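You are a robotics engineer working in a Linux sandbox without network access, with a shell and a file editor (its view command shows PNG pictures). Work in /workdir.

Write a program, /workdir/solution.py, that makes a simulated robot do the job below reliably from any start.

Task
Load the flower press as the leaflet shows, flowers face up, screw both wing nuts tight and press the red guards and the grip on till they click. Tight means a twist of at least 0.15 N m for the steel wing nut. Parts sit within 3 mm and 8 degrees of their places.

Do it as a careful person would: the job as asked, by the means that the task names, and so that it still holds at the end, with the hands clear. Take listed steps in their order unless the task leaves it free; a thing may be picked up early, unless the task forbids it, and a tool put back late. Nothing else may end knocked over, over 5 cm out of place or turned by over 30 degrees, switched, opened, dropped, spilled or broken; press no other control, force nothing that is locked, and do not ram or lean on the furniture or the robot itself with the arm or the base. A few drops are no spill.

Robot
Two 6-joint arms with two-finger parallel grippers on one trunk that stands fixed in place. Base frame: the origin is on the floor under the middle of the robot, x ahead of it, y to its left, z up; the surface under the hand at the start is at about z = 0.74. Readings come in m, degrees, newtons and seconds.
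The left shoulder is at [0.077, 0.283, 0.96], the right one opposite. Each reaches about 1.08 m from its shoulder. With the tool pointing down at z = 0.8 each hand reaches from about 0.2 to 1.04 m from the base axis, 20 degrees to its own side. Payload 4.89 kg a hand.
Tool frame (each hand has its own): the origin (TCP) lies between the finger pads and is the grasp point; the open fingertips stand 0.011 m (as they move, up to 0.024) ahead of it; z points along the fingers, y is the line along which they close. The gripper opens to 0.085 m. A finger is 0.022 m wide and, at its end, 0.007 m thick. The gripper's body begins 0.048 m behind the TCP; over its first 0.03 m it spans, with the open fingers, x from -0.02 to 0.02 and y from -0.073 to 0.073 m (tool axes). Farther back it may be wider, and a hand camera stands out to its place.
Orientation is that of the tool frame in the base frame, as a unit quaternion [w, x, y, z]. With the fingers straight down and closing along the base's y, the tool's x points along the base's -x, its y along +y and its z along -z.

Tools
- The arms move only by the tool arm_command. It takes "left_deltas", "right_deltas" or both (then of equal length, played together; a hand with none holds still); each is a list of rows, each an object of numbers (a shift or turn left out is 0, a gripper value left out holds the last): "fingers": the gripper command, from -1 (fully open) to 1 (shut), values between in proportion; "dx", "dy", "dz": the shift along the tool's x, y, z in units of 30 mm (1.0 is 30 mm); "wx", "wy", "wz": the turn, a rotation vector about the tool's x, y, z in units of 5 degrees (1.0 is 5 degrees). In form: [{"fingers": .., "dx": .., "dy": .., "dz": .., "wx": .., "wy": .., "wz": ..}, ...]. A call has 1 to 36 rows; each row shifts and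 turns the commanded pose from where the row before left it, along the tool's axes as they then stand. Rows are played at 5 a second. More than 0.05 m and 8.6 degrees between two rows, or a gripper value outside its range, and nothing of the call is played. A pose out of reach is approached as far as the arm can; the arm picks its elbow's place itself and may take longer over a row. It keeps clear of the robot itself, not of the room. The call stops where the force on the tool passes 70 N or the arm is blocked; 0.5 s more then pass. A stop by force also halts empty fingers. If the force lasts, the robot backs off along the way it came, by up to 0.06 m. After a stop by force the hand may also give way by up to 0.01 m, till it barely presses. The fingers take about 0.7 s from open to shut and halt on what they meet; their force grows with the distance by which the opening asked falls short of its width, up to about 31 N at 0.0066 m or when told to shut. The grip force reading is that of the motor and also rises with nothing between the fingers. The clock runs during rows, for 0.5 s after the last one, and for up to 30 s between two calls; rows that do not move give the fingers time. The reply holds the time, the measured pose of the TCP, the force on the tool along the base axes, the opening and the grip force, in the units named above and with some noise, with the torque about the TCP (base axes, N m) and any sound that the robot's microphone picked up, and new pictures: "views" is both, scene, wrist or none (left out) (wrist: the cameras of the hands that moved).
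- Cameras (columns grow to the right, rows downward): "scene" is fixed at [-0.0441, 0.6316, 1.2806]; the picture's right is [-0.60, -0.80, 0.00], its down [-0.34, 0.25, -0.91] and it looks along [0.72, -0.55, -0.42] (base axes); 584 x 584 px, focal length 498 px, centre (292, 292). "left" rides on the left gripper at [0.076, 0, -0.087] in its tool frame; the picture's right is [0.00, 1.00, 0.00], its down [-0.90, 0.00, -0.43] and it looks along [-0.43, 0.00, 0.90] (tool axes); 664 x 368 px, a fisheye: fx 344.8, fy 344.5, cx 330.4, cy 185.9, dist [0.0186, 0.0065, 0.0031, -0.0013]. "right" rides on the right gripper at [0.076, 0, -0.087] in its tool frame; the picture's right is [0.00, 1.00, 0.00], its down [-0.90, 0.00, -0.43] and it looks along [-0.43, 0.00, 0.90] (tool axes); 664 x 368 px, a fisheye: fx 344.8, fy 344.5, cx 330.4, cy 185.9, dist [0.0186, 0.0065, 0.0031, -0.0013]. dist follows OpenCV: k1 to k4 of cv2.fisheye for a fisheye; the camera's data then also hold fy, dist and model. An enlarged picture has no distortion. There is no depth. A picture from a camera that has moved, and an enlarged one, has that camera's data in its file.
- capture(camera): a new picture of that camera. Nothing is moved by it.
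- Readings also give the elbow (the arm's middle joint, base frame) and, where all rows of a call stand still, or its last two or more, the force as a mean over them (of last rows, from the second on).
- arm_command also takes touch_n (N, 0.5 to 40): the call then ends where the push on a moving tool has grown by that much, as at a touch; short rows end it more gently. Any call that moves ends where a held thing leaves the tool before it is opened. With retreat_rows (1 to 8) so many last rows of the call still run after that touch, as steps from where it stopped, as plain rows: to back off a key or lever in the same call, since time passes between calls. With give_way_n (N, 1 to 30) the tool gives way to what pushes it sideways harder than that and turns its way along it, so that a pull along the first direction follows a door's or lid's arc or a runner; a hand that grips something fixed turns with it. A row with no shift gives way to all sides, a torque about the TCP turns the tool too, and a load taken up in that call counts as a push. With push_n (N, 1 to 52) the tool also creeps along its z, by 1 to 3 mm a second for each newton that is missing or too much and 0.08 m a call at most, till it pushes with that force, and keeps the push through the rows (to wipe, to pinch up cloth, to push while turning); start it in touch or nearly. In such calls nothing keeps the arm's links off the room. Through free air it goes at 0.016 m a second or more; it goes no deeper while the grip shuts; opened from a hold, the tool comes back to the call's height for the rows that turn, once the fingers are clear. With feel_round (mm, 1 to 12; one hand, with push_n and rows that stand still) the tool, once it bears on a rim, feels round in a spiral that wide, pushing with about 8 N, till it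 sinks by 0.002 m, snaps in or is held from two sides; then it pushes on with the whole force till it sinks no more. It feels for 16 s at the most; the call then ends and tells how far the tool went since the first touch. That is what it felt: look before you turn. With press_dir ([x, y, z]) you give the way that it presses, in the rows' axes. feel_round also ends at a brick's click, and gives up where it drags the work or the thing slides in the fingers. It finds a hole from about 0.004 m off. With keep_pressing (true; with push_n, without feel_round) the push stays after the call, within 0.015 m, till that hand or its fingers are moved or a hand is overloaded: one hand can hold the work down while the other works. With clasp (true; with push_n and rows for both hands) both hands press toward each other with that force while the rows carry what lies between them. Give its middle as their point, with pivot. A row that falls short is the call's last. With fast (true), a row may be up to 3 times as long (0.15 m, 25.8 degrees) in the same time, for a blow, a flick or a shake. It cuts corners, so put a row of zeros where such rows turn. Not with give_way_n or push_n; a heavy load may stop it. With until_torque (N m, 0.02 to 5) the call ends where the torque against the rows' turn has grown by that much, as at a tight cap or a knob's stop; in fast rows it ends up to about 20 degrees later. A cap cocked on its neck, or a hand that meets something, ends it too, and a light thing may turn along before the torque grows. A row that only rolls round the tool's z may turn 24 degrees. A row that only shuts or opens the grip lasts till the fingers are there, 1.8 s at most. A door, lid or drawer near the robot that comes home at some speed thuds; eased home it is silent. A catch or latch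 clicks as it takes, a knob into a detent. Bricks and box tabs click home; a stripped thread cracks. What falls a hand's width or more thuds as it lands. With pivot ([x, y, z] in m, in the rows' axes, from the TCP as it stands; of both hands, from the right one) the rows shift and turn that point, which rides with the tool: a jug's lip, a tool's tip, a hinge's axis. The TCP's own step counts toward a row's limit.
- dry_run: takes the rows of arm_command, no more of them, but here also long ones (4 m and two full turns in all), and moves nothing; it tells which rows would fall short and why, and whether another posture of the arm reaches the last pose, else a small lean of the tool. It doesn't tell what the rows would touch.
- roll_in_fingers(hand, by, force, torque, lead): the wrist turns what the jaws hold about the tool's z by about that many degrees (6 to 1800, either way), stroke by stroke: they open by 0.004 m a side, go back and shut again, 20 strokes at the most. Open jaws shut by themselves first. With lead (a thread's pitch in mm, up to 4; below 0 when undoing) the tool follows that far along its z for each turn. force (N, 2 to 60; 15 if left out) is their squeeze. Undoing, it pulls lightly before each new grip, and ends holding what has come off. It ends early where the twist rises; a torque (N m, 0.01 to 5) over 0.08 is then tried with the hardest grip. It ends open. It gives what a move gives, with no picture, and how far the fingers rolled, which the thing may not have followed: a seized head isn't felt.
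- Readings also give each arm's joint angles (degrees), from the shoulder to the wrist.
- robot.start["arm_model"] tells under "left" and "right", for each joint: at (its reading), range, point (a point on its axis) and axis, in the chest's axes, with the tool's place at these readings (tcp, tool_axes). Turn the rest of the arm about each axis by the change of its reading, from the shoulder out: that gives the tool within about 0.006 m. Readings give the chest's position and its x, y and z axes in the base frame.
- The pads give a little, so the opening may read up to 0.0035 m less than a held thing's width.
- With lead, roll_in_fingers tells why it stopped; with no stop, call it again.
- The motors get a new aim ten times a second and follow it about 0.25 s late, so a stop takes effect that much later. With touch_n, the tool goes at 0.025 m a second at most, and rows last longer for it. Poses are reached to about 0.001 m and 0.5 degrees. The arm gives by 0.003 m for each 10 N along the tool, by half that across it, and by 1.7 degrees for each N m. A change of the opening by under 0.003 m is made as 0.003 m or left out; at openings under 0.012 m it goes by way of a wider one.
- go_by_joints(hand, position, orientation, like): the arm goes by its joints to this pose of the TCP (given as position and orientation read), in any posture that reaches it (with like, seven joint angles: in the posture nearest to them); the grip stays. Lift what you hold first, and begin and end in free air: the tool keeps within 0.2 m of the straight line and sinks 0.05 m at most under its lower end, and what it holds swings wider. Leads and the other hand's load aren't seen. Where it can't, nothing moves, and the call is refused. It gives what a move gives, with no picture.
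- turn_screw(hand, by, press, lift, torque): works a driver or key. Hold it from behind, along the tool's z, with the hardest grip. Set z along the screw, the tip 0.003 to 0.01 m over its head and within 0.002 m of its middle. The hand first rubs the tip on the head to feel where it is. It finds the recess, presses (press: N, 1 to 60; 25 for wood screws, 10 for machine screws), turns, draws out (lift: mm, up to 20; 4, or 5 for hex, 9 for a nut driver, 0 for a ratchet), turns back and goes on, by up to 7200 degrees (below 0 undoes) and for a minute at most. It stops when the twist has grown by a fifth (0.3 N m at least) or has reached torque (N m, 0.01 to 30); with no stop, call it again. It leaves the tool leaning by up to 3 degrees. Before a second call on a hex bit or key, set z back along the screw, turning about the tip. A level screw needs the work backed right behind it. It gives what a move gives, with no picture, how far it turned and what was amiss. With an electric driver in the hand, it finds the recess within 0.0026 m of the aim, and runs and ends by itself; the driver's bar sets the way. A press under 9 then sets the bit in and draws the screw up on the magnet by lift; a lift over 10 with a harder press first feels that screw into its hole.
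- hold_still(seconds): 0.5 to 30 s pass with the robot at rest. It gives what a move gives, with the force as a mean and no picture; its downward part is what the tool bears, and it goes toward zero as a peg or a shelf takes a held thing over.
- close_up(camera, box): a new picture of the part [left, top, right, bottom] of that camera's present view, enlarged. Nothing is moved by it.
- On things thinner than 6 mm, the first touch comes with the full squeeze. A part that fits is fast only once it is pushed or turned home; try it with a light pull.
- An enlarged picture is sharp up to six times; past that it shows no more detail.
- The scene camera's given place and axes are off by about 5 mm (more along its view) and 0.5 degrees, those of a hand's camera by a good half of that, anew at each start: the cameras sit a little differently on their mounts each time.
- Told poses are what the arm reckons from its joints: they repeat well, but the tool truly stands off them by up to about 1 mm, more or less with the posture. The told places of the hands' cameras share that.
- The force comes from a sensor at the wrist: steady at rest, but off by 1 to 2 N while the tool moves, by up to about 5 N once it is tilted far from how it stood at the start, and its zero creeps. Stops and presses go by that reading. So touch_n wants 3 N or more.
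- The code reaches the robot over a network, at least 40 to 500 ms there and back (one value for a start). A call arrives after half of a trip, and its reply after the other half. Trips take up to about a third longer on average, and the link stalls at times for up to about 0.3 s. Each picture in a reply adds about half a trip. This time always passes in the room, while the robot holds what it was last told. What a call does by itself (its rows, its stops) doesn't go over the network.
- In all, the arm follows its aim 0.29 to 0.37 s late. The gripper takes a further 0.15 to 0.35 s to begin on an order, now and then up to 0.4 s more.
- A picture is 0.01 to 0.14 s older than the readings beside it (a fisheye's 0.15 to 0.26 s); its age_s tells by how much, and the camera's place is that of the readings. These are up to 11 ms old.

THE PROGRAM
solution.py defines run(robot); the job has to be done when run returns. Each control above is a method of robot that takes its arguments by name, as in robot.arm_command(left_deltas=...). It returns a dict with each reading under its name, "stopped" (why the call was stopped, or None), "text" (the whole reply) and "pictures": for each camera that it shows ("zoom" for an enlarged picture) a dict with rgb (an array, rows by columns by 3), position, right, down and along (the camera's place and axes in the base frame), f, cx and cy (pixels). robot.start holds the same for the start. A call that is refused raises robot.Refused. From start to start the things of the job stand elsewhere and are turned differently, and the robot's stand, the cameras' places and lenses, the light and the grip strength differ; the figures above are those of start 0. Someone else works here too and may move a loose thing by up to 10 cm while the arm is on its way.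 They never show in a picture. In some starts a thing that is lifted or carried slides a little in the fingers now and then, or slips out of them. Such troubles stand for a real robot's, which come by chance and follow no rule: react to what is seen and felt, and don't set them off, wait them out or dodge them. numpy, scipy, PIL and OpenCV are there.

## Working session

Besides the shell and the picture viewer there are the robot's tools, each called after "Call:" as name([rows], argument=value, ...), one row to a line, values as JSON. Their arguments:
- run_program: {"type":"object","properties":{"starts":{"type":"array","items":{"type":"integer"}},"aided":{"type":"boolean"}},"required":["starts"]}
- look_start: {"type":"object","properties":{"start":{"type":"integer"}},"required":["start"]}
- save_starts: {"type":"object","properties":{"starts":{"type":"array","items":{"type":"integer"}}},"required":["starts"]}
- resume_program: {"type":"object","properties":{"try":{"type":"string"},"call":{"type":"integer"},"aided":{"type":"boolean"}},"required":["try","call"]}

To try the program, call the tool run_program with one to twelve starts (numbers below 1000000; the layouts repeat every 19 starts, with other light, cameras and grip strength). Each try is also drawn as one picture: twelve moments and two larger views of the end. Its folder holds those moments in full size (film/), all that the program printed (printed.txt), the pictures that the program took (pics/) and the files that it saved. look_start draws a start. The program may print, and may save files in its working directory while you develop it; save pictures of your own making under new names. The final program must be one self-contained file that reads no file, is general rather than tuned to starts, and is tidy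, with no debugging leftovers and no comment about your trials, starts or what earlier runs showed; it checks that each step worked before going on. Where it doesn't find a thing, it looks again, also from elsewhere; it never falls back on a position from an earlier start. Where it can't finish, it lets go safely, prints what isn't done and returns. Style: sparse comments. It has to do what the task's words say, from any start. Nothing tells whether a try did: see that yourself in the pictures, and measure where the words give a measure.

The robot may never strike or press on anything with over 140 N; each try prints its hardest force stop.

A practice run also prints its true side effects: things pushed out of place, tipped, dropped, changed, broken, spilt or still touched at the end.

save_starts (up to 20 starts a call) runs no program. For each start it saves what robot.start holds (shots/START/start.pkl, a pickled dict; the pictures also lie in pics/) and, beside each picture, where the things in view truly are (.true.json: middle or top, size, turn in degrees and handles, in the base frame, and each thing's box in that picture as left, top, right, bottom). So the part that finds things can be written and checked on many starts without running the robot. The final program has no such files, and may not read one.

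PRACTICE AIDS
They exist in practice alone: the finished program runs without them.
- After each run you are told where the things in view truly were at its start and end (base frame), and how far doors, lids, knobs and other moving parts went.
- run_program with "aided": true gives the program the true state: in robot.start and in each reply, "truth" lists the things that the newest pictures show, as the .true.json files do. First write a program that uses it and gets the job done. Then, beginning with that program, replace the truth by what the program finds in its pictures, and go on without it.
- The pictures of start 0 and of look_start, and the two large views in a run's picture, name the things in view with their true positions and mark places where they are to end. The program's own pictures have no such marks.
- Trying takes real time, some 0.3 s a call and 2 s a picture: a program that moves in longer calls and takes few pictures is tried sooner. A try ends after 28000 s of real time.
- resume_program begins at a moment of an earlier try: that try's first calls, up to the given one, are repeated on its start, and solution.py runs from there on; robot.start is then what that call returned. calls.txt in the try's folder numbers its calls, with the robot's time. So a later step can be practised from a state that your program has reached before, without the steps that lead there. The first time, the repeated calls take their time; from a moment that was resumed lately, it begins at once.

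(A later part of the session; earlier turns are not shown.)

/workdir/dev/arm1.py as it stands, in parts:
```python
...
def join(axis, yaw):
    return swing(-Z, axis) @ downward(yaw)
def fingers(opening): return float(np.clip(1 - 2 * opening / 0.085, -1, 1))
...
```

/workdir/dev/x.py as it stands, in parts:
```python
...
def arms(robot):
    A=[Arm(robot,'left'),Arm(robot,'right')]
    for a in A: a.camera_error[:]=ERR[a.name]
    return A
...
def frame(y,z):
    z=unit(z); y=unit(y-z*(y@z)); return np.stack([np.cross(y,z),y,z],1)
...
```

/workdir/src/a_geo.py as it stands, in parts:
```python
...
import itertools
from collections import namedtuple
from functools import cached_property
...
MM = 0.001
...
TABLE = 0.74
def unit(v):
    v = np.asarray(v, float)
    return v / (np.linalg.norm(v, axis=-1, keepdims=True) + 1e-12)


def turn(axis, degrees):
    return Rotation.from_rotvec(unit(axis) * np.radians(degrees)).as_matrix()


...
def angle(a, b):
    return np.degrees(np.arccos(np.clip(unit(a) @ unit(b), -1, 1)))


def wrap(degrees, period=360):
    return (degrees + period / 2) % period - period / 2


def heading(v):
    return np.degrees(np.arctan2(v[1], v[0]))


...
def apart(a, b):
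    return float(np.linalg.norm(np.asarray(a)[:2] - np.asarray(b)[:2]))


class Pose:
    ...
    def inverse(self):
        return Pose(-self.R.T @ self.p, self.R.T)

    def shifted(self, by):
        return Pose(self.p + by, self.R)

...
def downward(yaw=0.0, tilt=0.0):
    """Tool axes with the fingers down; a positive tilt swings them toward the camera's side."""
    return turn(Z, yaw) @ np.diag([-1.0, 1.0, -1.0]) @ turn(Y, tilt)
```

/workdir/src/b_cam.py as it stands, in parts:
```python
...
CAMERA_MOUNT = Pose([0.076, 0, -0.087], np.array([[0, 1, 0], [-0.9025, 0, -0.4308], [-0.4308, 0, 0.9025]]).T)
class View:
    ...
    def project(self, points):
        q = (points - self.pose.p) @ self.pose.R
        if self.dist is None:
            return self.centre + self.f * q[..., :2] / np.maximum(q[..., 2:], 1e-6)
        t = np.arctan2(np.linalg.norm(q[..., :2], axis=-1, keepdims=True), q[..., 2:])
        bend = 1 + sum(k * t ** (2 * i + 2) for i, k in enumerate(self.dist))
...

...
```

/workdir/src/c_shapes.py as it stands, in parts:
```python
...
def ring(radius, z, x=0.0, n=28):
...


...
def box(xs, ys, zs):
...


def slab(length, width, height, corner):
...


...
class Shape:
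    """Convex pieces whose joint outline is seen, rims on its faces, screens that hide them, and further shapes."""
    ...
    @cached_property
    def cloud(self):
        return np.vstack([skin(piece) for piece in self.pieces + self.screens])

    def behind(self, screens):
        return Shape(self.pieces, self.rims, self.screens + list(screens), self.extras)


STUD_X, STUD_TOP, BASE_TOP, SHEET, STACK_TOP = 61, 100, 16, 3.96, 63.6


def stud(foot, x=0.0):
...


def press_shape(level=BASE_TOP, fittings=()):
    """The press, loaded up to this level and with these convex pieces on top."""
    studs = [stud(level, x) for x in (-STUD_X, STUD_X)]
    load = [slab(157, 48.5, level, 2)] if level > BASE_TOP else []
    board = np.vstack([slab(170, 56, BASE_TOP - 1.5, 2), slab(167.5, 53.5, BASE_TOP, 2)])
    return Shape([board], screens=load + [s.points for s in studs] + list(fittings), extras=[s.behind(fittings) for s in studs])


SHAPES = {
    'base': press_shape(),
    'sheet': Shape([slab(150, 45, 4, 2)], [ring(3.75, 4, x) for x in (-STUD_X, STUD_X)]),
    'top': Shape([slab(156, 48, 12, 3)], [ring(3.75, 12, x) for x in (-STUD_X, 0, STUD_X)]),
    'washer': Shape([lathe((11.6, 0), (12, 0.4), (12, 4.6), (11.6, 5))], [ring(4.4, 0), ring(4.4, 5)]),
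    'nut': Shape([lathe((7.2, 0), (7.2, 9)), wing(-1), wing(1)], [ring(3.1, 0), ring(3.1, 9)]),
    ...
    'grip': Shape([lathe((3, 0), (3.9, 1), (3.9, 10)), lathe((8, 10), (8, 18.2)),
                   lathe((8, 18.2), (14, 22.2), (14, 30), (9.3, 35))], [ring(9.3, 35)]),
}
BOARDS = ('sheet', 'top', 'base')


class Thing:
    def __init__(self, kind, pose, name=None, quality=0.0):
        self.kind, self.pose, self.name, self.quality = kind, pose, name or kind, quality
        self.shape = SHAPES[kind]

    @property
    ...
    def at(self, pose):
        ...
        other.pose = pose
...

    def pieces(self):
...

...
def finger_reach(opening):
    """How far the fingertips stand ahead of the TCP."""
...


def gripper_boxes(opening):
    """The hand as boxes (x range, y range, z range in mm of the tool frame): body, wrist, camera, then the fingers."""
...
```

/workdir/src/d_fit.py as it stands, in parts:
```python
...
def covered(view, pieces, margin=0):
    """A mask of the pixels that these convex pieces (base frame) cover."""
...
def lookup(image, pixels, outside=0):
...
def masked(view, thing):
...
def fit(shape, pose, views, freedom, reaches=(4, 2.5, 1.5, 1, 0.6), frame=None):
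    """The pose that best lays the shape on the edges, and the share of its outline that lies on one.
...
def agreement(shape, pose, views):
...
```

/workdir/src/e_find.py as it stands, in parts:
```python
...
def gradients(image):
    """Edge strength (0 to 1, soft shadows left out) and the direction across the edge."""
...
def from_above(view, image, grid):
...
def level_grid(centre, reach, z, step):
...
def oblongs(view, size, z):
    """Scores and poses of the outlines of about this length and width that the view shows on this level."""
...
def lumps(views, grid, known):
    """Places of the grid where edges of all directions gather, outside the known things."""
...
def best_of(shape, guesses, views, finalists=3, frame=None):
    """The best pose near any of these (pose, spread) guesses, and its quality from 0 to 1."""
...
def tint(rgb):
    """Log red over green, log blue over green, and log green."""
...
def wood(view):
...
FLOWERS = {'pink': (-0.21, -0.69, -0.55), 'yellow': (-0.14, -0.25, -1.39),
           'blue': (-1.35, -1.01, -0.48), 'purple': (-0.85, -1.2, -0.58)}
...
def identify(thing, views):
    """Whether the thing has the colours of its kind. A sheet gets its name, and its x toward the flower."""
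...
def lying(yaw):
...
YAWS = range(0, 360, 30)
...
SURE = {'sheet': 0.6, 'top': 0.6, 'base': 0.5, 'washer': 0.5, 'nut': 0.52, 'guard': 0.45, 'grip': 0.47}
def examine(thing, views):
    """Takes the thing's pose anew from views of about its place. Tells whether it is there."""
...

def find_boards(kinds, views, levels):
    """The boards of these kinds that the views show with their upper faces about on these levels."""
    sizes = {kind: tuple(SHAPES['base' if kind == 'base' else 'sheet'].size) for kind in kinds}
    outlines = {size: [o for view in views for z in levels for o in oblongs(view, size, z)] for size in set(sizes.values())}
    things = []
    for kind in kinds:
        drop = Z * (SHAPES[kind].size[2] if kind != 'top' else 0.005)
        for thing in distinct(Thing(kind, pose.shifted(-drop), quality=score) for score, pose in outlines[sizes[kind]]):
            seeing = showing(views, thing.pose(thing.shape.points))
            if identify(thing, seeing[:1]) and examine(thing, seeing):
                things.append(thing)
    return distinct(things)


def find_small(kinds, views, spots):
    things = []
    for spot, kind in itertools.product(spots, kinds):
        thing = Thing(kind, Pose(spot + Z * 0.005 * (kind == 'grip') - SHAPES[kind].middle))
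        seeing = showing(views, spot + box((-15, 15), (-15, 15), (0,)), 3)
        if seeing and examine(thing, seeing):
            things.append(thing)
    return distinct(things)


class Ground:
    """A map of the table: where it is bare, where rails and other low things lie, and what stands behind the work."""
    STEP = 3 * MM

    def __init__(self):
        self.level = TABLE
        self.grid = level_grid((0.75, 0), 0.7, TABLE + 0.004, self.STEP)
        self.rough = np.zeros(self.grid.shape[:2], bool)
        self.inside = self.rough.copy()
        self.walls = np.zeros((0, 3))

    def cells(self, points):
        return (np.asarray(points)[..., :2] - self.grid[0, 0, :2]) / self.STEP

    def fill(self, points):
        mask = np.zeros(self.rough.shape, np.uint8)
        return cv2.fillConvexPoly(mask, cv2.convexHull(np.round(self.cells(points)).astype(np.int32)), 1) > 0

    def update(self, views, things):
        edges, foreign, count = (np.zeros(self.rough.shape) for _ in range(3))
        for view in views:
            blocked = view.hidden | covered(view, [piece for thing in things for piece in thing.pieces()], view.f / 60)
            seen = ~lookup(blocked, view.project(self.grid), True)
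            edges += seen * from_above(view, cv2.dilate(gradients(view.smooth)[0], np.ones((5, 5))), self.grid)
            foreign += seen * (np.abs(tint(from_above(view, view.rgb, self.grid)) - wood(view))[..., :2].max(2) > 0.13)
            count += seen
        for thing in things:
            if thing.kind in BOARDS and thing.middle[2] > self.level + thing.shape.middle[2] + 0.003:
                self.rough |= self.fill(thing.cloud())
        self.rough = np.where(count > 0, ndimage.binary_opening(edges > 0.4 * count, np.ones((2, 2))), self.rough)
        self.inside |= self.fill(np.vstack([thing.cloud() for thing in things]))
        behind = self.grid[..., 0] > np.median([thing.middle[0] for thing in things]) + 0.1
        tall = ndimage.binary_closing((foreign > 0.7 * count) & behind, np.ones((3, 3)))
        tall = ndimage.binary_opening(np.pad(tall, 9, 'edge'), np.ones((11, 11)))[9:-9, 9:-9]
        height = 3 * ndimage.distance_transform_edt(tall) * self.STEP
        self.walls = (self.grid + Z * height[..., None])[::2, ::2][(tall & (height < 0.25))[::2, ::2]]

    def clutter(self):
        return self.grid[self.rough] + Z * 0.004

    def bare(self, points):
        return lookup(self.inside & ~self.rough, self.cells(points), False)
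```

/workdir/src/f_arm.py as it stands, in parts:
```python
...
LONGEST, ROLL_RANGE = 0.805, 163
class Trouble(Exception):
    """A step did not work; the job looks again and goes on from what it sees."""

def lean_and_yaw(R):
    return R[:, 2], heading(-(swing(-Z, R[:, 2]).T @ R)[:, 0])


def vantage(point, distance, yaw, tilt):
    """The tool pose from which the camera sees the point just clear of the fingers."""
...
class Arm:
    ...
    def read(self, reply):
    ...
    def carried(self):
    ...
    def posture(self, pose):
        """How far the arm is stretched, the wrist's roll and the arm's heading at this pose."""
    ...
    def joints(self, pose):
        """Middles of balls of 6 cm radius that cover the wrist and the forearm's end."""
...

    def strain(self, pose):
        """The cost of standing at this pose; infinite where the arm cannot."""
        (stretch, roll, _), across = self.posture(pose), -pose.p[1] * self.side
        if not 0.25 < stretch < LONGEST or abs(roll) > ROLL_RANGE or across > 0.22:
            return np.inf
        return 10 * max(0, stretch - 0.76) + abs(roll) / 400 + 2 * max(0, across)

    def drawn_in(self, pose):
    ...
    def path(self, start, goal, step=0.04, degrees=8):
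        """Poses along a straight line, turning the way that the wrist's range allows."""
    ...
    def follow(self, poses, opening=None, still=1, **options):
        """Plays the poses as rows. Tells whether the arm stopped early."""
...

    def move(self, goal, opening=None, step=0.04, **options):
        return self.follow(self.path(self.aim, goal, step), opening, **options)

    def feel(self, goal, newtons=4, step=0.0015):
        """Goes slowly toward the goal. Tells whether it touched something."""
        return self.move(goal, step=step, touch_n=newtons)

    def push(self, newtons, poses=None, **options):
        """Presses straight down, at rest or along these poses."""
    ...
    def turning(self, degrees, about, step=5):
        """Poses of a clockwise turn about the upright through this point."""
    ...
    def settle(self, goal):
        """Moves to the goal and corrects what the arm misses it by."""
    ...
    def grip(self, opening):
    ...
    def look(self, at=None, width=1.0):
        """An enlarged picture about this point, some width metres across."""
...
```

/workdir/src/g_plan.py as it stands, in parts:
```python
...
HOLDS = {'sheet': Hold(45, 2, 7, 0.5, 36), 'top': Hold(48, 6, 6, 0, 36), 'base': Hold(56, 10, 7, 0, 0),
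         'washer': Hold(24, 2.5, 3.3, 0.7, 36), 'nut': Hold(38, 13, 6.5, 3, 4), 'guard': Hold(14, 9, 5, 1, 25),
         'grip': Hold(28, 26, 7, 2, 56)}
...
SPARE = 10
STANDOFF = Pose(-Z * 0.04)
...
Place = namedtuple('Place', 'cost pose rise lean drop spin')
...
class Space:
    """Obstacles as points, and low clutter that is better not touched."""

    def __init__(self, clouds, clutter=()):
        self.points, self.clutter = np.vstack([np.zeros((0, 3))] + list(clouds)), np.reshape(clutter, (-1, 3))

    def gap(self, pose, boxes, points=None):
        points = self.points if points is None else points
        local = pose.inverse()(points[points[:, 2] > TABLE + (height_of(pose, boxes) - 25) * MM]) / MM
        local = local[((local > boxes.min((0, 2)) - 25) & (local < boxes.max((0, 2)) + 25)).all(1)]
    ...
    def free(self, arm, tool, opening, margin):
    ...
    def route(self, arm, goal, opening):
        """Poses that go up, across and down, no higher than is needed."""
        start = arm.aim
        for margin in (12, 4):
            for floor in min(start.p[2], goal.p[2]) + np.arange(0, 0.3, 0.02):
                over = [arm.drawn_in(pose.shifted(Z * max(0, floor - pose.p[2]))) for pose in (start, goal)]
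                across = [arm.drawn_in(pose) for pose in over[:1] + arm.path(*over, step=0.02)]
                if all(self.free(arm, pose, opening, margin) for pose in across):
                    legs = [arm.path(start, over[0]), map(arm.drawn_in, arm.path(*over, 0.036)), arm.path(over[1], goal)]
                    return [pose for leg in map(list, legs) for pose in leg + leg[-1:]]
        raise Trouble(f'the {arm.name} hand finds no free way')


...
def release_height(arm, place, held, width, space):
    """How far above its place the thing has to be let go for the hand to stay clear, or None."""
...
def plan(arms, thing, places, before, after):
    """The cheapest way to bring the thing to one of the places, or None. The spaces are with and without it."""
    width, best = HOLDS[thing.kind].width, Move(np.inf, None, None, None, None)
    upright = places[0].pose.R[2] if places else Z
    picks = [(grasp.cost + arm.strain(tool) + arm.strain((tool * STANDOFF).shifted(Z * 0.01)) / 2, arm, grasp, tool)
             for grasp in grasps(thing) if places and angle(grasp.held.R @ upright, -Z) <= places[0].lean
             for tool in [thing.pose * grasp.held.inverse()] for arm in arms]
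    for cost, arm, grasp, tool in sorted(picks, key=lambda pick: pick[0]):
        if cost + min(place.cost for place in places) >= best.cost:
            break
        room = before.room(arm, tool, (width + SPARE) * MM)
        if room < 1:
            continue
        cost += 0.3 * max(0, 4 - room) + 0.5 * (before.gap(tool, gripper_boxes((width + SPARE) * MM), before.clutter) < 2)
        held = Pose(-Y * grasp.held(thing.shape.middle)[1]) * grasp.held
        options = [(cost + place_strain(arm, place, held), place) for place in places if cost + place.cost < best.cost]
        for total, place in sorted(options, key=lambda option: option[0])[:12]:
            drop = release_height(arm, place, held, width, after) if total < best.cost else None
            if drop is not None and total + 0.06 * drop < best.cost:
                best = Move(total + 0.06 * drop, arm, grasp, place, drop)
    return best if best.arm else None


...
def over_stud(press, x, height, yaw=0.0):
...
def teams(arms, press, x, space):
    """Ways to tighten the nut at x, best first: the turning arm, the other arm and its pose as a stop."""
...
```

```bash
cd /workdir && python3 - <<'E'
s=open('src/e_find.py').read()
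a=s.index("class Ground:")
s=s[:a]+'''class Ground:
    """A map of the table: where it is bare, how high rails and unknown things are, and what stands behind the work."""
    STEP, RAIL, LUMP = 3 * MM, 8 * MM, 19 * MM

    def __init__(self):
        self.grid = level_grid((0.75, 0), 0.7, TABLE + 0.004, self.STEP)
        self.height = np.zeros(self.grid.shape[:2])
        self.inside = np.zeros(self.height.shape, bool)
        self.walls = np.zeros((0, 3))

    def cells(self, points):
        return (np.asarray(points)[..., :2] - self.grid[0, 0, :2]) / self.STEP

    def fill(self, points):
        mask = np.zeros(self.height.shape, np.uint8)
        return cv2.fillConvexPoly(mask, cv2.convexHull(np.round(self.cells(points)).astype(np.int32)), 1) > 0

    def update(self, views, things, whole):
        edges, foreign, count = (np.zeros(self.height.shape) for _ in range(3))
        for view in views:
            blocked = view.hidden | covered(view, [piece for thing in things for piece in thing.pieces()], view.f / 60)
            seen = ~lookup(blocked, view.project(self.grid), True)
            edges += seen * from_above(view, cv2.dilate(gradients(view.smooth)[0], np.ones((5, 5))), self.grid)
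            foreign += seen * (np.abs(tint(from_above(view, view.rgb, self.grid)) - wood(view))[..., :2].max(2) > 0.13)
            count += seen
        solid = lambda mask, size: ndimage.binary_opening(ndimage.binary_closing(mask, np.ones((3, 3))), np.ones((size, size)))
        rough, foreign = solid(edges > 0.4 * count, 4), foreign > 0.7 * count
        self.height = np.where(count > 0, np.where(rough & solid(foreign, 4), self.LUMP, self.RAIL * rough), self.height)
        for thing in things:
            cloud = thing.cloud()
            self.height[self.fill(cloud)] = self.RAIL * (thing.middle[2] - TABLE > thing.shape.middle[2] + 0.003
                                                         and thing.kind in ('sheet', 'top', 'washer'))
        if whole:
            self.inside |= self.fill(np.vstack([thing.cloud() for thing in things]))
            tall = solid(foreign & (self.grid[..., 0] > np.median([thing.middle[0] for thing in things]) + 0.1) & ~self.inside, 11)
            rise = 3 * ndimage.distance_transform_edt(tall) * self.STEP
            self.walls = (self.grid + Z * rise[..., None])[::3, ::3][(tall & (rise < 0.25))[::3, ::3]]

    def points(self, height):
        return self.grid[(self.height == height) & self.inside] * [1, 1, 0] + Z * (TABLE + height)

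    def bareness(self, things):
        """For each cell, how far the table is bare around it."""
        taken = (self.height > 0) | ~self.inside
        for thing in things:
            taken |= self.fill(thing.cloud())
        return ndimage.distance_transform_edt(~taken) * self.STEP
'''
open('src/e_find.py','w').write(s)

s=open('src/c_shapes.py').read()
a=s.index("def press_shape(");b=s.index("SHAPES = {")
s=s[:a]+'''def press_shape(parts=()):
    """The press with these parts, whose poses are given in its frame."""
    level = BASE_TOP + sum(SHEET if part.kind == 'sheet' else 12 for part in parts if part.kind in BOARDS)
    fittings = [piece for part in parts if part.kind not in BOARDS for piece in part.pieces()]
    studs = [stud(level, x) for x in (-STUD_X, STUD_X)]
    screens = [s.points for s in studs] + fittings
    extras = [s.behind(fittings) for s in studs]
    extras += [Shape(part.pieces(), map(part.pose, part.shape.rims), screens) for part in parts if part.kind == 'top']
    board = np.vstack([slab(170, 56, BASE_TOP - 1.5, 2), slab(167.5, 53.5, BASE_TOP, 2)])
    stack = [slab(157, 48.5, level, 2) if level > 60 else slab(151, 46.5, level, 2)] * bool(parts)
    return Shape([board], screens=stack + screens, extras=extras)


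'''+s[b:]
s=s.replace("BOARDS = ('sheet', 'top', 'base')\n","")
s=s.replace("STUD_X, STUD_TOP, BASE_TOP, SHEET, STACK_TOP = 61, 100, 16, 3.96, 63.6\n","STUD_X, STUD_TOP, BASE_TOP, SHEET, STACK_TOP = 61, 100, 16, 3.96, 63.6\nBOARDS = ('sheet', 'top', 'base')\n")
s=s.replace("""    def cloud(self):
        return self.pose(self.shape.cloud)
""","""    def cloud(self):
        return self.pose(self.shape.cloud)
""")
open('src/c_shapes.py','w').write(s)

s=open('src/b_cam.py').read()
open('src/b_cam.py','w').write(s)

s=open('src/f_arm.py').read()
s=s.replace('''    def feel(self, goal, newtons=4, step=0.0015):
        """Goes slowly toward the goal. Tells whether it touched something."""
        return self.move(goal, step=step, touch_n=newtons)
''','''    def feel(self, goal, newtons=4, slow=0.012):
        """Goes toward the goal, the last part slowly. Tells whether it touched something."""
        way = goal.p - self.aim.p
        near = goal.shifted(-unit(way) * min(slow, np.linalg.norm(way)))
        return self.follow(self.path(self.aim, near, 0.005) + self.path(near, goal, 0.0015), touch_n=newtons)
''')
s=s.replace('''    def strain(self, pose):
        """The cost of standing at this pose; infinite where the arm cannot."""
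        (stretch, roll, _), across = self.posture(pose), -pose.p[1] * self.side
        if not 0.25 < stretch < LONGEST or''','''    def cloud(self):
        hand = [self.pose(box(*b)) for b in gripper_boxes(self.opening)]
        return np.vstack(hand + [joint + 0.06 * unit(box(*[(-1, 0, 1)] * 3)) for joint in self.joints(self.pose)])

    def strain(self, pose, reserve=0.0):
        """The cost of standing at this pose; infinite where the arm cannot."""
        (stretch, roll, _), across = self.posture(pose), -pose.p[1] * self.side
        if not 0.25 < stretch < LONGEST - reserve or''')
s=s.replace("def move(self, goal, opening=None, step=0.04, **options):\n        return self.follow(self.path(self.aim, goal, step), opening, **options)","def move(self, goal):\n        return self.follow(self.path(self.aim, goal))")
open('src/f_arm.py','w').write(s)

s=open('src/g_plan.py').read()
s=s.replace('''    def __init__(self, clouds, clutter=()):
        self.points, self.clutter = np.vstack([np.zeros((0, 3))] + list(clouds)), np.reshape(clutter, (-1, 3))
''','''    def __init__(self, clouds, clutter=None, failed=()):
        self.points, self.clutter, self.failed = np.vstack(clouds), clutter, failed
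''')
s=s.replace('"""Obstacles as points, and low clutter that is better not touched."""','"""Obstacles as points, low clutter that is better not touched, and grasps that have failed."""')
s=s.replace('''                    return [pose for leg in map(list, legs) for pose in leg + leg[-1:]]
''','''                    return [leg + leg[-1:] for leg in map(list, legs)]
''').replace('"""Poses that go up, across and down, no higher than is needed."""','"""Three legs of poses that go up, across and down, no higher than is needed."""')
s=s.replace('''        held = Pose(-Y * grasp.held''','''        cost += 1.5 * sum(apart(tool.p, p.p) < 0.012 and angle(tool.R[:, 2], p.R[:, 2]) < 8 and
                          abs(tool.R[:, 1] @ p.R[:, 1]) > 0.93 for p in before.failed)
        held = Pose(-Y * grasp.held''')
s+='''

def handy(arms, press, reserve=0.0):
    """Whether both hands reach the press's middle, and one of them each stud, from straight above."""
    reach = lambda x, height: [arm.strain(over_stud(press, x, height), reserve) < np.inf for arm in arms]
    return all(reach(0, 130)) and any(reach(-STUD_X, 150)) and any(reach(STUD_X, 150))
'''
open('src/g_plan.py','w').write(s)
E
cat > src/h_job.py <<'E'


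# ---------------------------------------------------------------- the job

Step = namedtuple('Step', 'name x z')
PLATES = ('divider', 'pink', 'divider', 'yellow', 'divider', 'blue', 'divider', 'purple', 'divider', 'top')
STEPS = [Step(name, 0, BASE_TOP + i * SHEET) for i, name in enumerate(PLATES)]
STEPS += [Step(name, x, z) for name, z in (('washer', STACK_TOP), ('nut', 76), ('guard', 94.5)) for x in (-STUD_X, STUD_X)]
STEPS += [Step('grip', 0, STACK_TOP - 6)]
HOME = {'nut': STACK_TOP + 5, 'guard': 92, 'grip': STACK_TOP - 10}
OPEN, FORK, FORK_OPEN, TIGHT = 0.085, 0.018, 0.046, 0.38
LEVEL = np.eye(3)

SURVEY = [(0.57, 0.42, 15), (0.69, 0.47, 12), (0.76, 0.42, -6), (0.69, 0.27, 12), (0.76, 0.12, -6), (0.69, 0.07, 12), (0.57, 0.12, 15)]
ROUNDABOUT = [(0.25, 0, 22), (0.22, -75, 0), (0.28, -130, -5), (0.25, -30, -22), (0.2, 0, 0), (0.25, 40, -20),
              (0.28, 120, -5), (0.22, 75, 18)]


def kind_of(name):
    return name if name in SHAPES else 'sheet'


class Job:
    def __init__(self, robot):
        self.arms = [Arm(robot, 'left'), Arm(robot, 'right')]
        self.ground, self.press = Ground(), None
        self.things, self.parts, self.failed = [], [], []
        self.todo = list(STEPS)
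        self.taken = self.lost = self.offered = None

    # ------------------------------------------------------------ moving about

    def known(self):
        return self.things + [self.press] * bool(self.press)

    def space(self, but=None, more=()):
        clouds = [thing.cloud() for thing in self.known() if thing is not but]
        clouds += [self.ground.walls, self.ground.points(Ground.LUMP), *more]
        return Space(clouds, self.ground.points(Ground.RAIL), self.failed)

    def travel(self, arm, goal, opening=None, beside=False):
        """Moves a hand through free air; the other one goes to rest first, unless it is to stay beside it."""
        other = self.arms[arm is self.arms[0]]
        if not beside:
            self.rest(other)
        space = self.space(arm.load and self.taken[0], [other.cloud()])
        if opening is not None and abs(opening - arm.opening) < 0.003:
            opening = None
        for _ in range(2):
            up, across, down = space.route(arm, goal, max(arm.opening, opening or 0))
            if (arm.follow(up + across + down, still=0) if opening is None else
                    arm.follow(up, still=0) or arm.follow(across + down, opening, max(0, 7 - len(across + down)))):
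                raise Trouble(f'the {arm.name} hand was stopped on its way')
            if np.linalg.norm(arm.pose.p - goal.p) < 0.004 and np.trace(goal.R.T @ arm.pose.R) > 2.997:
                return
            arm.aim = arm.pose
        raise Trouble(f'the {arm.name} hand does not come to its place')

    def rest(self, arm):
        if np.linalg.norm(arm.aim.p - arm.rest.p) > 0.01:
            self.travel(arm, arm.rest, beside=True)

    # ------------------------------------------------------------ looking

    def survey(self, arm, shift=(0, 0, 0), yaw=0):
        views = []
        for x, y, tilt in SURVEY:
            R = downward(yaw * arm.side, tilt)
            eye = (np.array([x, y, 1.1]) + shift) * [1, arm.side, 1]
            self.travel(arm, arm.drawn_in(Pose(eye - R @ CAMERA_MOUNT.p, R)), OPEN)
            views.append(arm.look())
        return views

    def views_of(self, point, distance, count=2, width=1.0, but=None):
        """Pictures of the point from sides that differ and from which nothing hides it."""
        space, others = self.space(), self.space(but).points
        others = others[(others[:, 2] > point[2] + 0.008) & (np.linalg.norm(others - point, axis=1) > 0.03)] - point
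        options = []
        for arm, yaw, tilt, more in itertools.product(self.arms, range(-90, 91, 30), (-6, -22, -38), (0, 0.04, 0.1)):
            pose = vantage(point, distance + more, heading(point - arm.shoulder) + yaw, tilt)
            cost = arm.strain(pose) + 12 * more - tilt / 40 - 2 * arm.side * point[1] + 0.3 * (arm.aim.p[0] < 0.51)
            if cost < np.inf:
                ray = unit(pose(CAMERA_MOUNT.p) - point)
                hidden = np.linalg.norm(np.cross(others, ray), axis=1).min(initial=1) < 0.015
                options.append((cost + 2 * hidden, arm, pose, ray))
        views, rays = [], []
        while options and len(views) < count:
            options.sort(key=lambda o: -o[0] - sum(2 * max(0, 1 - angle(o[3], ray) / 40) + 5 * (o[1] is not arm) for ray in rays))
            _, chosen, pose, ray = options.pop()
            if space.free(chosen, pose, OPEN, 10):
                arm = chosen
                self.travel(arm, pose, OPEN)
                views.append(arm.look(point, width))
                rays.append(ray)
        return views

    def inspect(self, thing):
        size = thing.shape.size.max()
        views = self.views_of(thing.middle, 0.15 + size / 2, width=size + 0.09, but=thing)
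        return bool(views) and examine(thing, views) and thing.name != 'blank'

    def missing(self):
        return Counter(step.name for step in self.todo) - Counter(thing.name for thing in self.things)

    def adopt(self, candidates, close_by):
        """Adds the best of the candidates to the known things, as far as such things are missing."""
        for thing in sorted(candidates, key=lambda thing: -thing.quality):
            present = self.known() + [part.at(self.press.pose * part.pose) for part in self.parts]
            new = lambda: self.missing()[thing.name] and not any(coincide(thing, other) for other in present)
            if new() and (not close_by or self.inspect(thing) and new()):
                self.things.append(thing)

    def search(self, views, levels, close_by=True, whole=False):
        kinds = {kind_of(name) for name in self.missing()}
        self.adopt(find_boards(kinds & set(BOARDS), views, [TABLE + level * MM for level in levels]), close_by)
        if kinds - set(BOARDS):
            spots = lumps(views, level_grid((0.75, 0), 0.68, TABLE + 0.009, 0.002), self.known())
            spots = [spot for spot in spots if lookup(self.ground.table(), self.ground.cells(spot))][:40]
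            spots += list(self.press.pose(box(range(-45, 46, 15), (-10, 10), (STACK_TOP + 7,)))) * (len(self.parts) >= len(PLATES))
            self.adopt(find_small(sorted(kinds - set(BOARDS)), views, spots), close_by)
        self.ground.update(views, self.known(), whole)

    def calibrate(self, arm, views):
        """Finds how the hand's camera sits, from pictures taken round some sheets."""
        for attempt in range(3):
            sheets = [thing for thing in find_boards(['sheet'], views, [TABLE + 0.014]) if thing.name != 'blank']
            if sheets:
                middle = min(sheets, key=lambda t: apart(t.middle, (0.68, 0.3 * arm.side)) + angle(t.pose.R[:, 2], Z) / 100).middle
                for distance, yaw, tilt in ROUNDABOUT:
                    pose = vantage(middle, distance, yaw, tilt)
                    if arm.strain(pose) < np.inf and self.space().free(arm, pose, OPEN, 12):
                        self.travel(arm, pose, OPEN)
                        views = views + [arm.look()]
                if calibrate(sorted(sheets, key=lambda t: apart(t.middle, middle))[:3], views) > 0.5:
                    return
            arm.camera_error[:] = 0
            views = self.survey(arm, (-0.02 * attempt, 0.03, 0))
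        raise Trouble(f'the {arm.name} camera could not be calibrated')

    def look_around(self):
        """Calibrates both cameras and finds the press and its parts."""
        views = []
        for arm in self.arms:
            own = self.survey(arm)
            self.things = find_boards(['base'], own, [TABLE + 0.014])
            self.calibrate(arm, own)
            views += own
        self.things = []
        for attempt in range(3):
            bases = find_boards(['base'], views, [TABLE + 0.014])
            if bases:
                self.press = bases[0]
                self.adopt(find_boards(['sheet', 'top'], views, [TABLE + 0.014]), False)
                self.ground.update(views, self.known(), True)
                self.search(views, (), False, True)
                return
            views = self.survey_anew(attempt)
        raise Trouble('the base of the press was not found')

    def survey_anew(self, attempt):
        shift, yaw = (((0.03, 0.05, -0.03), -15), ((-0.04, -0.05, -0.05), 20), ((0, 0.1, 0), 0))[attempt % 3]
        return [view for arm in self.arms for view in self.survey(arm, shift, yaw)]

    def look_for_lost(self):
        """Looks round the place where a thing went missing, then over the whole table."""
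        point, self.lost = np.array([*self.lost[:2], TABLE + 0.02]), None
        wanted = sum(self.missing().values())
        views = self.views_of(point, 0.33, 4, but=self.press)
        self.search(views, (14, 50, 95) if apart(point, self.press.middle) < 0.2 else (14,))
        if sum(self.missing().values()) >= wanted:
            self.search(self.survey_anew(0), (14,))

    def fetch(self, name):
        """A thing of this name whose pose has just been taken from close by."""
        for attempt in range(6):
            if self.lost is not None:
                self.look_for_lost()
            named = [thing for thing in self.things if thing.name == name]
            if not named:
                self.search(self.survey_anew(attempt + 1), (14, 50))
                continue
            thing = min(named, key=lambda t: apart(t.middle, self.press.middle) - (t is self.things[-1] and bool(self.taken)))
            if not self.inspect(thing):
                self.things.remove(thing)
                self.lost = thing.middle
            elif thing.name == name:
                return thing
        raise GiveUp(f'no {name} can be found')

    def fit_press(self, views):
        pose, quality = fit(self.press.shape, self.press.pose, views, (3, 3, 1, 0.05, 0.05, 3))
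        if quality > 0.45:
            self.press.pose = Pose(pose.p, turn(Z, heading(pose.R[:, 0])))
        return quality > 0.45

    def see_press(self, views=None):
        """Takes the press's pose anew, and looks further afield if it has been moved."""
        centre = lambda: self.press.pose(Z * 0.045)
        views = views or self.views_of(centre(), 0.24, but=self.press)
        for attempt in range(3):
            if self.fit_press(views):
                return
            wide = self.survey_anew(attempt) if attempt else self.views_of(centre(), 0.36, 3, but=self.press)
            self.press.pose = find_press(self.press, self.parts, wide)
            views = self.views_of(centre(), 0.24, but=self.press)
        raise Trouble('the press cannot be found')

    def see_part(self, step, pose, spread):
        """The step's part in the press's frame if it is seen about at this pose there, else None."""
        part = Thing(kind_of(step.name), pose)
        others = [other for other in self.parts if other.step != step]
        self.press.shape = press_shape(others + [part])
        try:
            views = self.views_of(self.press.pose(part.middle * [0.6, 1, 1]), 0.23, but=self.press)
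            self.see_press(views)
        finally:
            self.press.shape = press_shape(self.parts)
        shape = part.shape if part.kind != 'grip' else SHAPES['head']
        guesses = [(self.press.pose * pose * Pose(R=turn(Z, yaw)), (1, 1, spread, 2, 1, 1 if part.kind in BOARDS else 15))
                   for yaw in (range(0, 180, 30) if part.kind == 'nut' else (0,))]
        part.pose, part.quality = best_of(shape, guesses, views)
        if part.quality < SURE[part.kind] - 0.05 or not identify(part, views) or part.name != step.name:
            return None
        part.pose, part.step = self.press.pose.inverse() * part.pose, step
        return part if apart(part.pose.p, pose.p) < 0.003 and angle(part.pose.R[:, 2], Z) < 8 else None

    def note(self, part):
        self.parts = [other for other in self.parts if other.step != part.step] + [part]
        self.press.shape = press_shape(self.parts)

    def see_load(self, arm, width=1.0):
        """Takes the held thing's pose in the hand anew. Returns the picture, with that thing masked."""
        view, (thing, frame) = arm.look(arm.carried.middle, width), (arm.carried, arm.pose.R)
        pose, quality = fit(thing.shape, thing.pose, [view], (2, 0.7, 1.5, 2, 5, 2), frame=frame)
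        if quality < 0.7:
            slid, _ = best_of(thing.shape, [(thing.pose, (s, 1, s, 4, 2.5 * s, 3)) for s in (4, 8, 12)], [view], frame=frame)
            pose, quality = max((pose, quality), (slid, agreement(thing.shape, slid, [view]) - 0.05), key=lambda r: r[1])
        if quality < 0.4:
            raise Trouble(f'the {thing.name} is not seen in the hand')
        arm.load.pose = arm.pose.inverse() * pose
        return masked(view, arm.carried)

    # ------------------------------------------------------------ planning

    def seats(self, step):
        kind = kind_of(step.name)
        flowers = [heading(part.pose.R[:, 0]) for part in self.parts if part.name in FLOWERS]
        yaws = range(0, 360, 180 if kind in BOARDS else 15)
        if step.name in FLOWERS and flowers:
            yaws = [180 * round(flowers[0] / 180)]
        rise = (STUD_TOP + 15 - step.z) * MM if kind != 'grip' else 0.03
        return [Place(0, self.press.pose * Pose(np.array([step.x, 0, step.z]) * MM, turn(Z, yaw)), rise, HOLDS[kind].lean,
                      25 if kind in BOARDS else 3, 180 * (kind == 'nut')) for yaw in yaws]

    def spots(self, thing, near, rests, margin, step=0.015):
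        """Places on bare table for the thing in these attitudes, the nearest first."""
        bare, places = self.ground.bareness([t for t in self.known() if t is not thing]), []
        grid = level_grid(near, 0.24, TABLE, step).reshape(-1, 3)
        for cost, R in rests:
            cloud = SHAPES[thing.kind].cloud @ R.T
            centres = grid[lookup(bare, self.ground.cells(grid)) > margin]
            room = lookup(bare, self.ground.cells(centres[:, None] + cloud[::7])).min(1)
            places += [Place(cost + 12 * apart(p, near) + 40 * max(0, 2 * margin - free), Pose(p - Z * cloud[:, 2].min(), R),
                             0.04, 56, 8 if thing.kind in BOARDS else 4, 0) for p, free in zip(centres, room) if free >= margin]
        return sorted(places, key=lambda place: place.cost)

    def plan(self, thing, places):
        return plan(self.arms, thing, places, self.space(), self.space(thing))

    def detour(self, thing, seats):
        """A move that sets the thing down where, and how, it can be taken for its seat."""
        near = (thing.middle + [0.62, seats[0].pose.p[1], 0]) / 2 if seats else thing.middle
        upright = [(0, turn(Z, yaw)) for yaw in range(0, 360, 30)]
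        for rests in [upright] + [[(0, lying(yaw)) for yaw in YAWS]] * bool(thing.pose.R[2, 2] < -0.5):
            places = self.spots(thing, near, rests, 0.008 if thing.kind in BOARDS else 0.012)
            for _ in range(6):
                move = self.plan(thing, places[:400])
                if not move:
                    break
                moved = thing.at(move.place.pose)
                space = self.space(thing, [moved.cloud()])
                if rests is not upright or not seats or plan(self.arms, moved, seats, space, self.space(thing)):
                    return move
                places = [place for place in places if apart(place.pose.p, moved.pose.p) > 0.04]

    def nearer_press(self):
        """A move that brings the press within easy reach."""
        press, yaw = self.press, heading(self.press.pose.R[:, 0])
        rests = [(abs(d) / 40, turn(Z, yaw + d)) for d in range(-90, 91, 15)]
        places = self.spots(press, press.pose.p, rests, 0.005, 0.01)
        places = list(itertools.islice((p for p in places if handy(self.arms, press.at(p.pose), 0.008)), 200))
        for _ in range(6):
            move = self.plan(press, places)
            if not move:
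                break
            moved = press.at(move.place.pose)
            if all(teams(self.arms, moved, x, self.space(press, [moved.cloud()])) for x in (-STUD_X, STUD_X)):
                return move
            places = [place for place in places if apart(place.pose.p, moved.pose.p) > 0.015]

    def clear_round(self, thing):
        """Sets aside one of the things that lie next to this one."""
        cloud = thing.cloud()
        gaps = [(cdist(cloud[::5], other.cloud()).min(), other) for other in self.things if other is not thing]
        for gap, other in sorted(gaps, key=lambda entry: entry[0]):
            if gap < 0.06 and self.inspect(other):
                move = self.detour(other, None, thing)
                if move:
                    return self.shift(other, move)
        raise Trouble(f'there is no way to move the {thing.name}')

    # ------------------------------------------------------------ handling

    def take(self, thing, move):
        arm, hold, grasp = move.arm, HOLDS[thing.kind], move.grasp
        self.travel(arm, thing.pose * grasp.held.inverse() * STANDOFF, (hold.width + SPARE) * MM)
        view = arm.look(thing.middle, thing.shape.size.max() + 0.06)
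        pose, quality = fit(thing.shape, thing.pose, [view], (2, 2, 0.5, 1, 1, 2), frame=LEVEL)
        tool = pose * grasp.held.inverse()
        self.failed.append(tool)
        if quality < 0.4 or apart(pose(thing.shape.middle), thing.middle) > 0.004:
            raise Trouble(f'the {thing.name} is not where it was')
        if arm.feel(tool):
            short = (arm.pose.inverse() * tool).p[2] / MM
            arm.move(arm.aim * Pose(-Z * MM))
            if grasp.depth - short < hold.least:
                arm.move(tool * STANDOFF)
                raise Trouble(f'something is in the way of the fingers at the {thing.name}')
        if abs(arm.grip(0) / MM - hold.width + 0.5) > 3.5:
            arm.grip((hold.width + SPARE) * MM)
            raise Trouble(f'the fingers did not close on the {thing.name}')
        self.failed.pop()
        held = arm.pose.inverse() * pose
        arm.load, arm.clicked = thing.at(Pose(-Y * held(thing.shape.middle)[1]) * held), False
        self.taken = thing, arm.aim
        if thing in self.things:
            self.things.remove(thing)

    def release(self, arm):
        thing = arm.carried
        arm.grip((HOLDS[thing.kind].width + SPARE) * MM)
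        return thing

    def set_down(self, arm, goal):
        """Lowers the held thing onto the table at the pose that goal() gives for the hand."""
        self.travel(arm, goal().shifted(Z * 0.03))
        self.see_load(arm)
        if arm.feel(goal().shifted(-Z * 0.002)):
            arm.move(arm.aim.shifted(Z * 0.5 * MM))
        if arm.pose.p[2] - goal().p[2] > 0.012:
            raise Trouble('something lies on the place that was to be free')
        return self.release(arm)

    def shift(self, thing, move):
        self.take(thing, move)
        self.set_down(move.arm, lambda: move.place.pose * move.arm.load.pose.inverse())
        thing.pose = move.place.pose
        if thing is not self.press:
            self.things.append(thing)

    def put_on(self, step, move):
        """Threads the held part onto its studs, or into its hole, and lets it go there."""
        arm, kind = move.arm, move.arm.load.kind
        seat, entry = self.press.pose.inverse() * move.place.pose, STACK_TOP if kind == 'grip' else STUD_TOP
        goal = lambda z: self.press.pose * seat.shifted(Z * (z - step.z) * MM) * arm.load.pose.inverse()
        height = lambda: self.press.pose.inverse()(arm.carried.pose.p)[2] / MM
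        self.offered = seat
        for _ in range(3):
            aside = self.press.pose.R[:, 1] * 0.07 * (kind in BOARDS)
            standoff = min((goal(entry + 22).shifted(s * aside) for s in (-1, 1)), key=lambda pose: apart(pose.p, arm.shoulder))
            self.travel(arm, arm.drawn_in(standoff))
            if not self.fit_press([self.see_load(arm)]):
                raise Trouble('the press is not where it was')
            arm.move(arm.drawn_in(goal(entry + 8 + 14 * (kind in BOARDS))))
            self.see_load(arm, arm.load.shape.size.max() + 0.04)
            if arm.strain(goal(step.z), -0.008) == np.inf or angle(goal(0).R[:, 2], -Z) > move.place.lean + 10:
                raise Trouble(f'the {step.name} has slid too far in the fingers')
            arm.settle(goal(entry + 3))
            if arm.feel(goal(entry - 9)) and kind not in BOARDS and height() > entry - 3:
                arm.push(8, feel_round=3)
            if height() < entry - 3:
                break
        else:
            raise Trouble(f'the {step.name} does not go on')
        if kind == 'nut':
            arm.feel(goal(step.z - 4), 3)
            arm.push(4, arm.turning(180, goal(0)(arm.load.pose.p), 7.5))
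        elif kind not in HOME:
            drop = release_height(arm, move.place._replace(pose=self.press.pose * seat), arm.load.pose,
                                  HOLDS[kind].width, self.space())
            if arm.feel(goal(step.z + (move.drop + 5 if drop is None else drop) + 0.5), 6, 0.006):
                arm.move(arm.aim.shifted(Z * MM))
        self.release(arm)

    def recover(self):
        """Puts back what a hand still holds, or notes where it has lost it."""
        for arm in self.arms:
            if not arm.load:
                continue
            (thing, tool), width = self.taken, HOLDS[arm.load.kind].width * MM
            if arm.opening > width - 0.006:
                try:
                    self.travel(arm, tool.shifted(Z * 0.03))
                    arm.feel(tool)
                    thing.pose, self.offered = self.release(arm).pose, None
                    self.things += [thing] * (thing is not self.press)
                    continue
                except Trouble:
                    pass
            self.lost = None if thing is self.press else arm.carried.middle
            arm.grip(width + SPARE * MM)

    # ------------------------------------------------------------ the steps

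    def bring_press_near(self):
        for _ in range(4):
            if handy(self.arms, self.press) and all(teams(self.arms, self.press, x, self.space()) for x in (-STUD_X, STUD_X)):
                return
            self.see_press()
            move = self.nearer_press()
            if move:
                self.shift(self.press, move)
                self.see_press()
            else:
                self.clear_round(self.press)

    def load(self, step):
        """Does one piece of what is needed to get the step's part in place. Tells whether it is there."""
        if self.offered:
            seat, self.offered = self.offered, None
            part = self.see_part(step, seat, 3)
            if part:
                self.note(part)
                self.lost = self.taken = None
                return True
            self.lost = self.press.pose(seat.p) if self.lost is None else self.lost
        self.bring_press_near()
        thing, seats = self.fetch(step.name), self.seats(step)
        move = self.plan(thing, seats)
        if move:
            self.take(thing, move)
            self.put_on(step, move)
        elif move := self.detour(thing, seats):
            self.shift(thing, move)
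        else:
            self.clear_round(thing)
        return False

    def stroke(self, arm, axis):
        """Half a turn of the nut between the loosely shut fingers. Tells whether it has become tight."""
        zero, end = arm.moment[2], arm.posture(arm.aim)[1] + 180
        arm.grip(FORK)
        for _ in range(25):
            twist, left = arm.moment[2] - zero, wrap(end - arm.posture(arm.aim)[1] - 90) + 90
            if twist > TIGHT or left < (-8 if twist > 0.1 else 3):
                break
            if twist > 0.1:
                arm.follow(arm.turning(1, axis), still=3)
            else:
                arm.follow(arm.turning(left, axis), until_torque=0.25)
        arm.grip(FORK_OPEN)
        return twist > TIGHT

    def tighten(self, step, attempt):
        nut = self.see_part(step, self.parts[-1].pose, 4) if attempt else self.parts[-1]
        options = teams(self.arms, self.press, step.x, self.space())
        if not nut or not options:
            self.bring_press_near()
            raise Trouble('the nut cannot be worked on')
        worker, helper, stop = options[min(2 * attempt, len(options) - 1)]
        wings = heading((self.press.pose * nut.pose).R[:, 0])
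        forks = [over_stud(self.press, step.x, HOME['nut'] + 4.4 + finger_reach(FORK) / MM, wings + d) for d in range(0, 360, 10)
                 if abs(wrap(d, 180)) <= 20]
        fork = min(forks, key=lambda pose: abs(worker.posture(pose)[1] + 90))
        self.travel(helper, stop * STANDOFF, 0.0)
        helper.feel(stop)
        try:
            self.travel(worker, worker.drawn_in(fork.shifted(Z * 0.04)), FORK_OPEN, beside=True)
            before = self.press.pose([step.x * MM, 0, 0])
            if not self.fit_press([worker.look()]):
                raise Trouble('the press is not where it was')
            fork = fork.shifted(self.press.pose([step.x * MM, 0, 0]) - before)
            if worker.feel(fork.shifted(Z * MM)):
                raise Trouble('the fingers do not come down beside the nut')
            worker.settle(fork)
            for _ in range(20):
                tight = self.stroke(worker, fork.p)
                if tight:
                    break
                worker.move(fork)
        finally:
            worker.grip(FORK_OPEN)
            helper.move(stop * STANDOFF)
            self.rest(worker)
        nut = self.see_part(step, Pose([*nut.pose.p[:2], HOME['nut'] * MM]), 2)
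        if nut:
            self.note(nut)
        return bool(nut) and tight

    def press_home(self, step, attempt):
        part = self.see_part(step, self.parts[-1].pose, 3) if attempt else self.parts[-1]
        if not part:
            raise Trouble(f'the {step.name} is not seen on the press')
        if not any(arm.clicked for arm in self.arms):
            space, top = self.space(), (part.pose.p[2] + part.shape.size[2] + finger_reach(0)) / MM
            poses = [(arm, over_stud(self.press, step.x, top, yaw)) for arm in self.arms for yaw in range(-90, 91, 15)]
            arm, tool = min(poses, key=lambda p: p[0].strain(p[1]) + 5 * (space.room(p[0], p[1].shifted(Z * 0.006), 0) < 3))
            self.travel(arm, arm.drawn_in(tool.shifted(Z * 0.025)), 0.0)
            if not arm.feel(tool.shifted(-Z * 0.004)):
                raise Trouble(f'the fingers missed the {step.name}')
            for newtons in (12, 22, 32, 42, 52, 52):
                if not arm.clicked:
                    arm.push(newtons)
            arm.move(tool.shifted(Z * 0.012))
        part = self.see_part(step, Pose([*part.pose.p[:2], HOME[step.name] * MM]), 2)
        if part:
            self.note(part)
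        return bool(part) and any(arm.clicked for arm in self.arms)

    def persist(self, action, tries):
        for attempt in range(tries):
            try:
                if action(attempt):
                    return
            except Trouble as trouble:
                print(f'Trying again: {trouble}.')
                self.recover()
        raise GiveUp('it failed too often')

    def do(self):
        self.persist(lambda _: self.look_around() or True, 2)
        for step in STEPS:
            self.persist(lambda _: self.load(step), 12)
            if step.name in HOME:
                finish = self.tighten if step.name == 'nut' else self.press_home
                self.persist(lambda attempt: finish(step, attempt), 4)
            self.todo.remove(step)

    def withdraw(self):
        self.recover()
        for arm in self.arms:
            self.rest(arm)


def run(robot):
    job = Job(robot)
    try:
        job.do()
    except (GiveUp, robot.Refused) as reason:
        print(f'Stopped: {reason}. Not done: {", ".join(step.name for step in job.todo)}.')
    try:
        job.withdraw()
    except (Trouble, robot.Refused) as reason:
        print(f'The hands could not go to rest: {reason}.')
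E
python3 - <<'E'
import re
s=open('/workdir/src/a_geo.py').read()
s=s.replace("from collections import namedtuple","from collections import Counter, namedtuple")
open('/workdir/src/a_geo.py','w').write(s)
s=open('/workdir/src/f_arm.py').read()
s=s.replace('''def lean_and_yaw(R):''','''class GiveUp(Exception):
    """The job cannot be finished."""


def lean_and_yaw(R):''')
open('/workdir/src/f_arm.py','w').write(s)
s=open('/workdir/src/c_shapes.py').read()
s=s.replace("""[ring(9.3, 35)]),
}
""","""[ring(9.3, 35)]),
}
SHAPES['head'] = Shape(SHAPES['grip'].pieces[1:], SHAPES['grip'].rims)
""")
s=s.replace("self.shape = SHAPES[kind]\n","self.shape, self.step = SHAPES[kind], None\n")
open('/workdir/src/c_shapes.py','w').write(s)
s=open('/workdir/src/e_find.py').read()
s=s.replace('''def find_boards(kinds''','''def coincide(thing, other):
    """Whether the two would take up the same room."""
    if thing.kind in BOARDS and other.kind not in BOARDS:
        return False
    inside = np.abs(other.pose.inverse()(thing.middle) - other.shape.middle) < other.shape.size / 2 + 0.001
    return inside.all() or thing.kind == other.kind and thing.name == other.name and np.linalg.norm(thing.middle - other.middle) < 0.012


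def find_boards(kinds''')
s=s.replace('''def find_small(kinds''','''def find_press(press, parts, views):
    """The press's pose, by the outline of whatever lies on top of it."""
    board = ([press] + [part for part in parts if part.kind in BOARDS])[-1]
    z = TABLE + board.shape.size[2] + (0 if board is press else board.pose.p[2])
    found = [pose for view in views for _, pose in oblongs(view, board.shape.size, z)] + [press.pose]
    yaw = heading(press.pose.R[:, 0])
    guesses = [(Pose([*pose.p[:2], TABLE], turn(Z, yaw + wrap(heading(pose.R[:, 0]) - yaw, 180))), (7, 5, 0.5, 0, 0, 4))
               for pose in found if apart(pose.p, press.pose.p) < 0.25]
    return best_of(press.shape, guesses, views, 5)[0]


def find_small(kinds''')
s=s.replace('''    def bareness(self''','''    def table(self):
        """The cells on which loose things may lie."""
        return ndimage.distance_transform_edt(~self.inside) * self.STEP < 0.2

    def bareness(self''')
open('/workdir/src/e_find.py','w').write(s)
E
```

```text
(no output)
```

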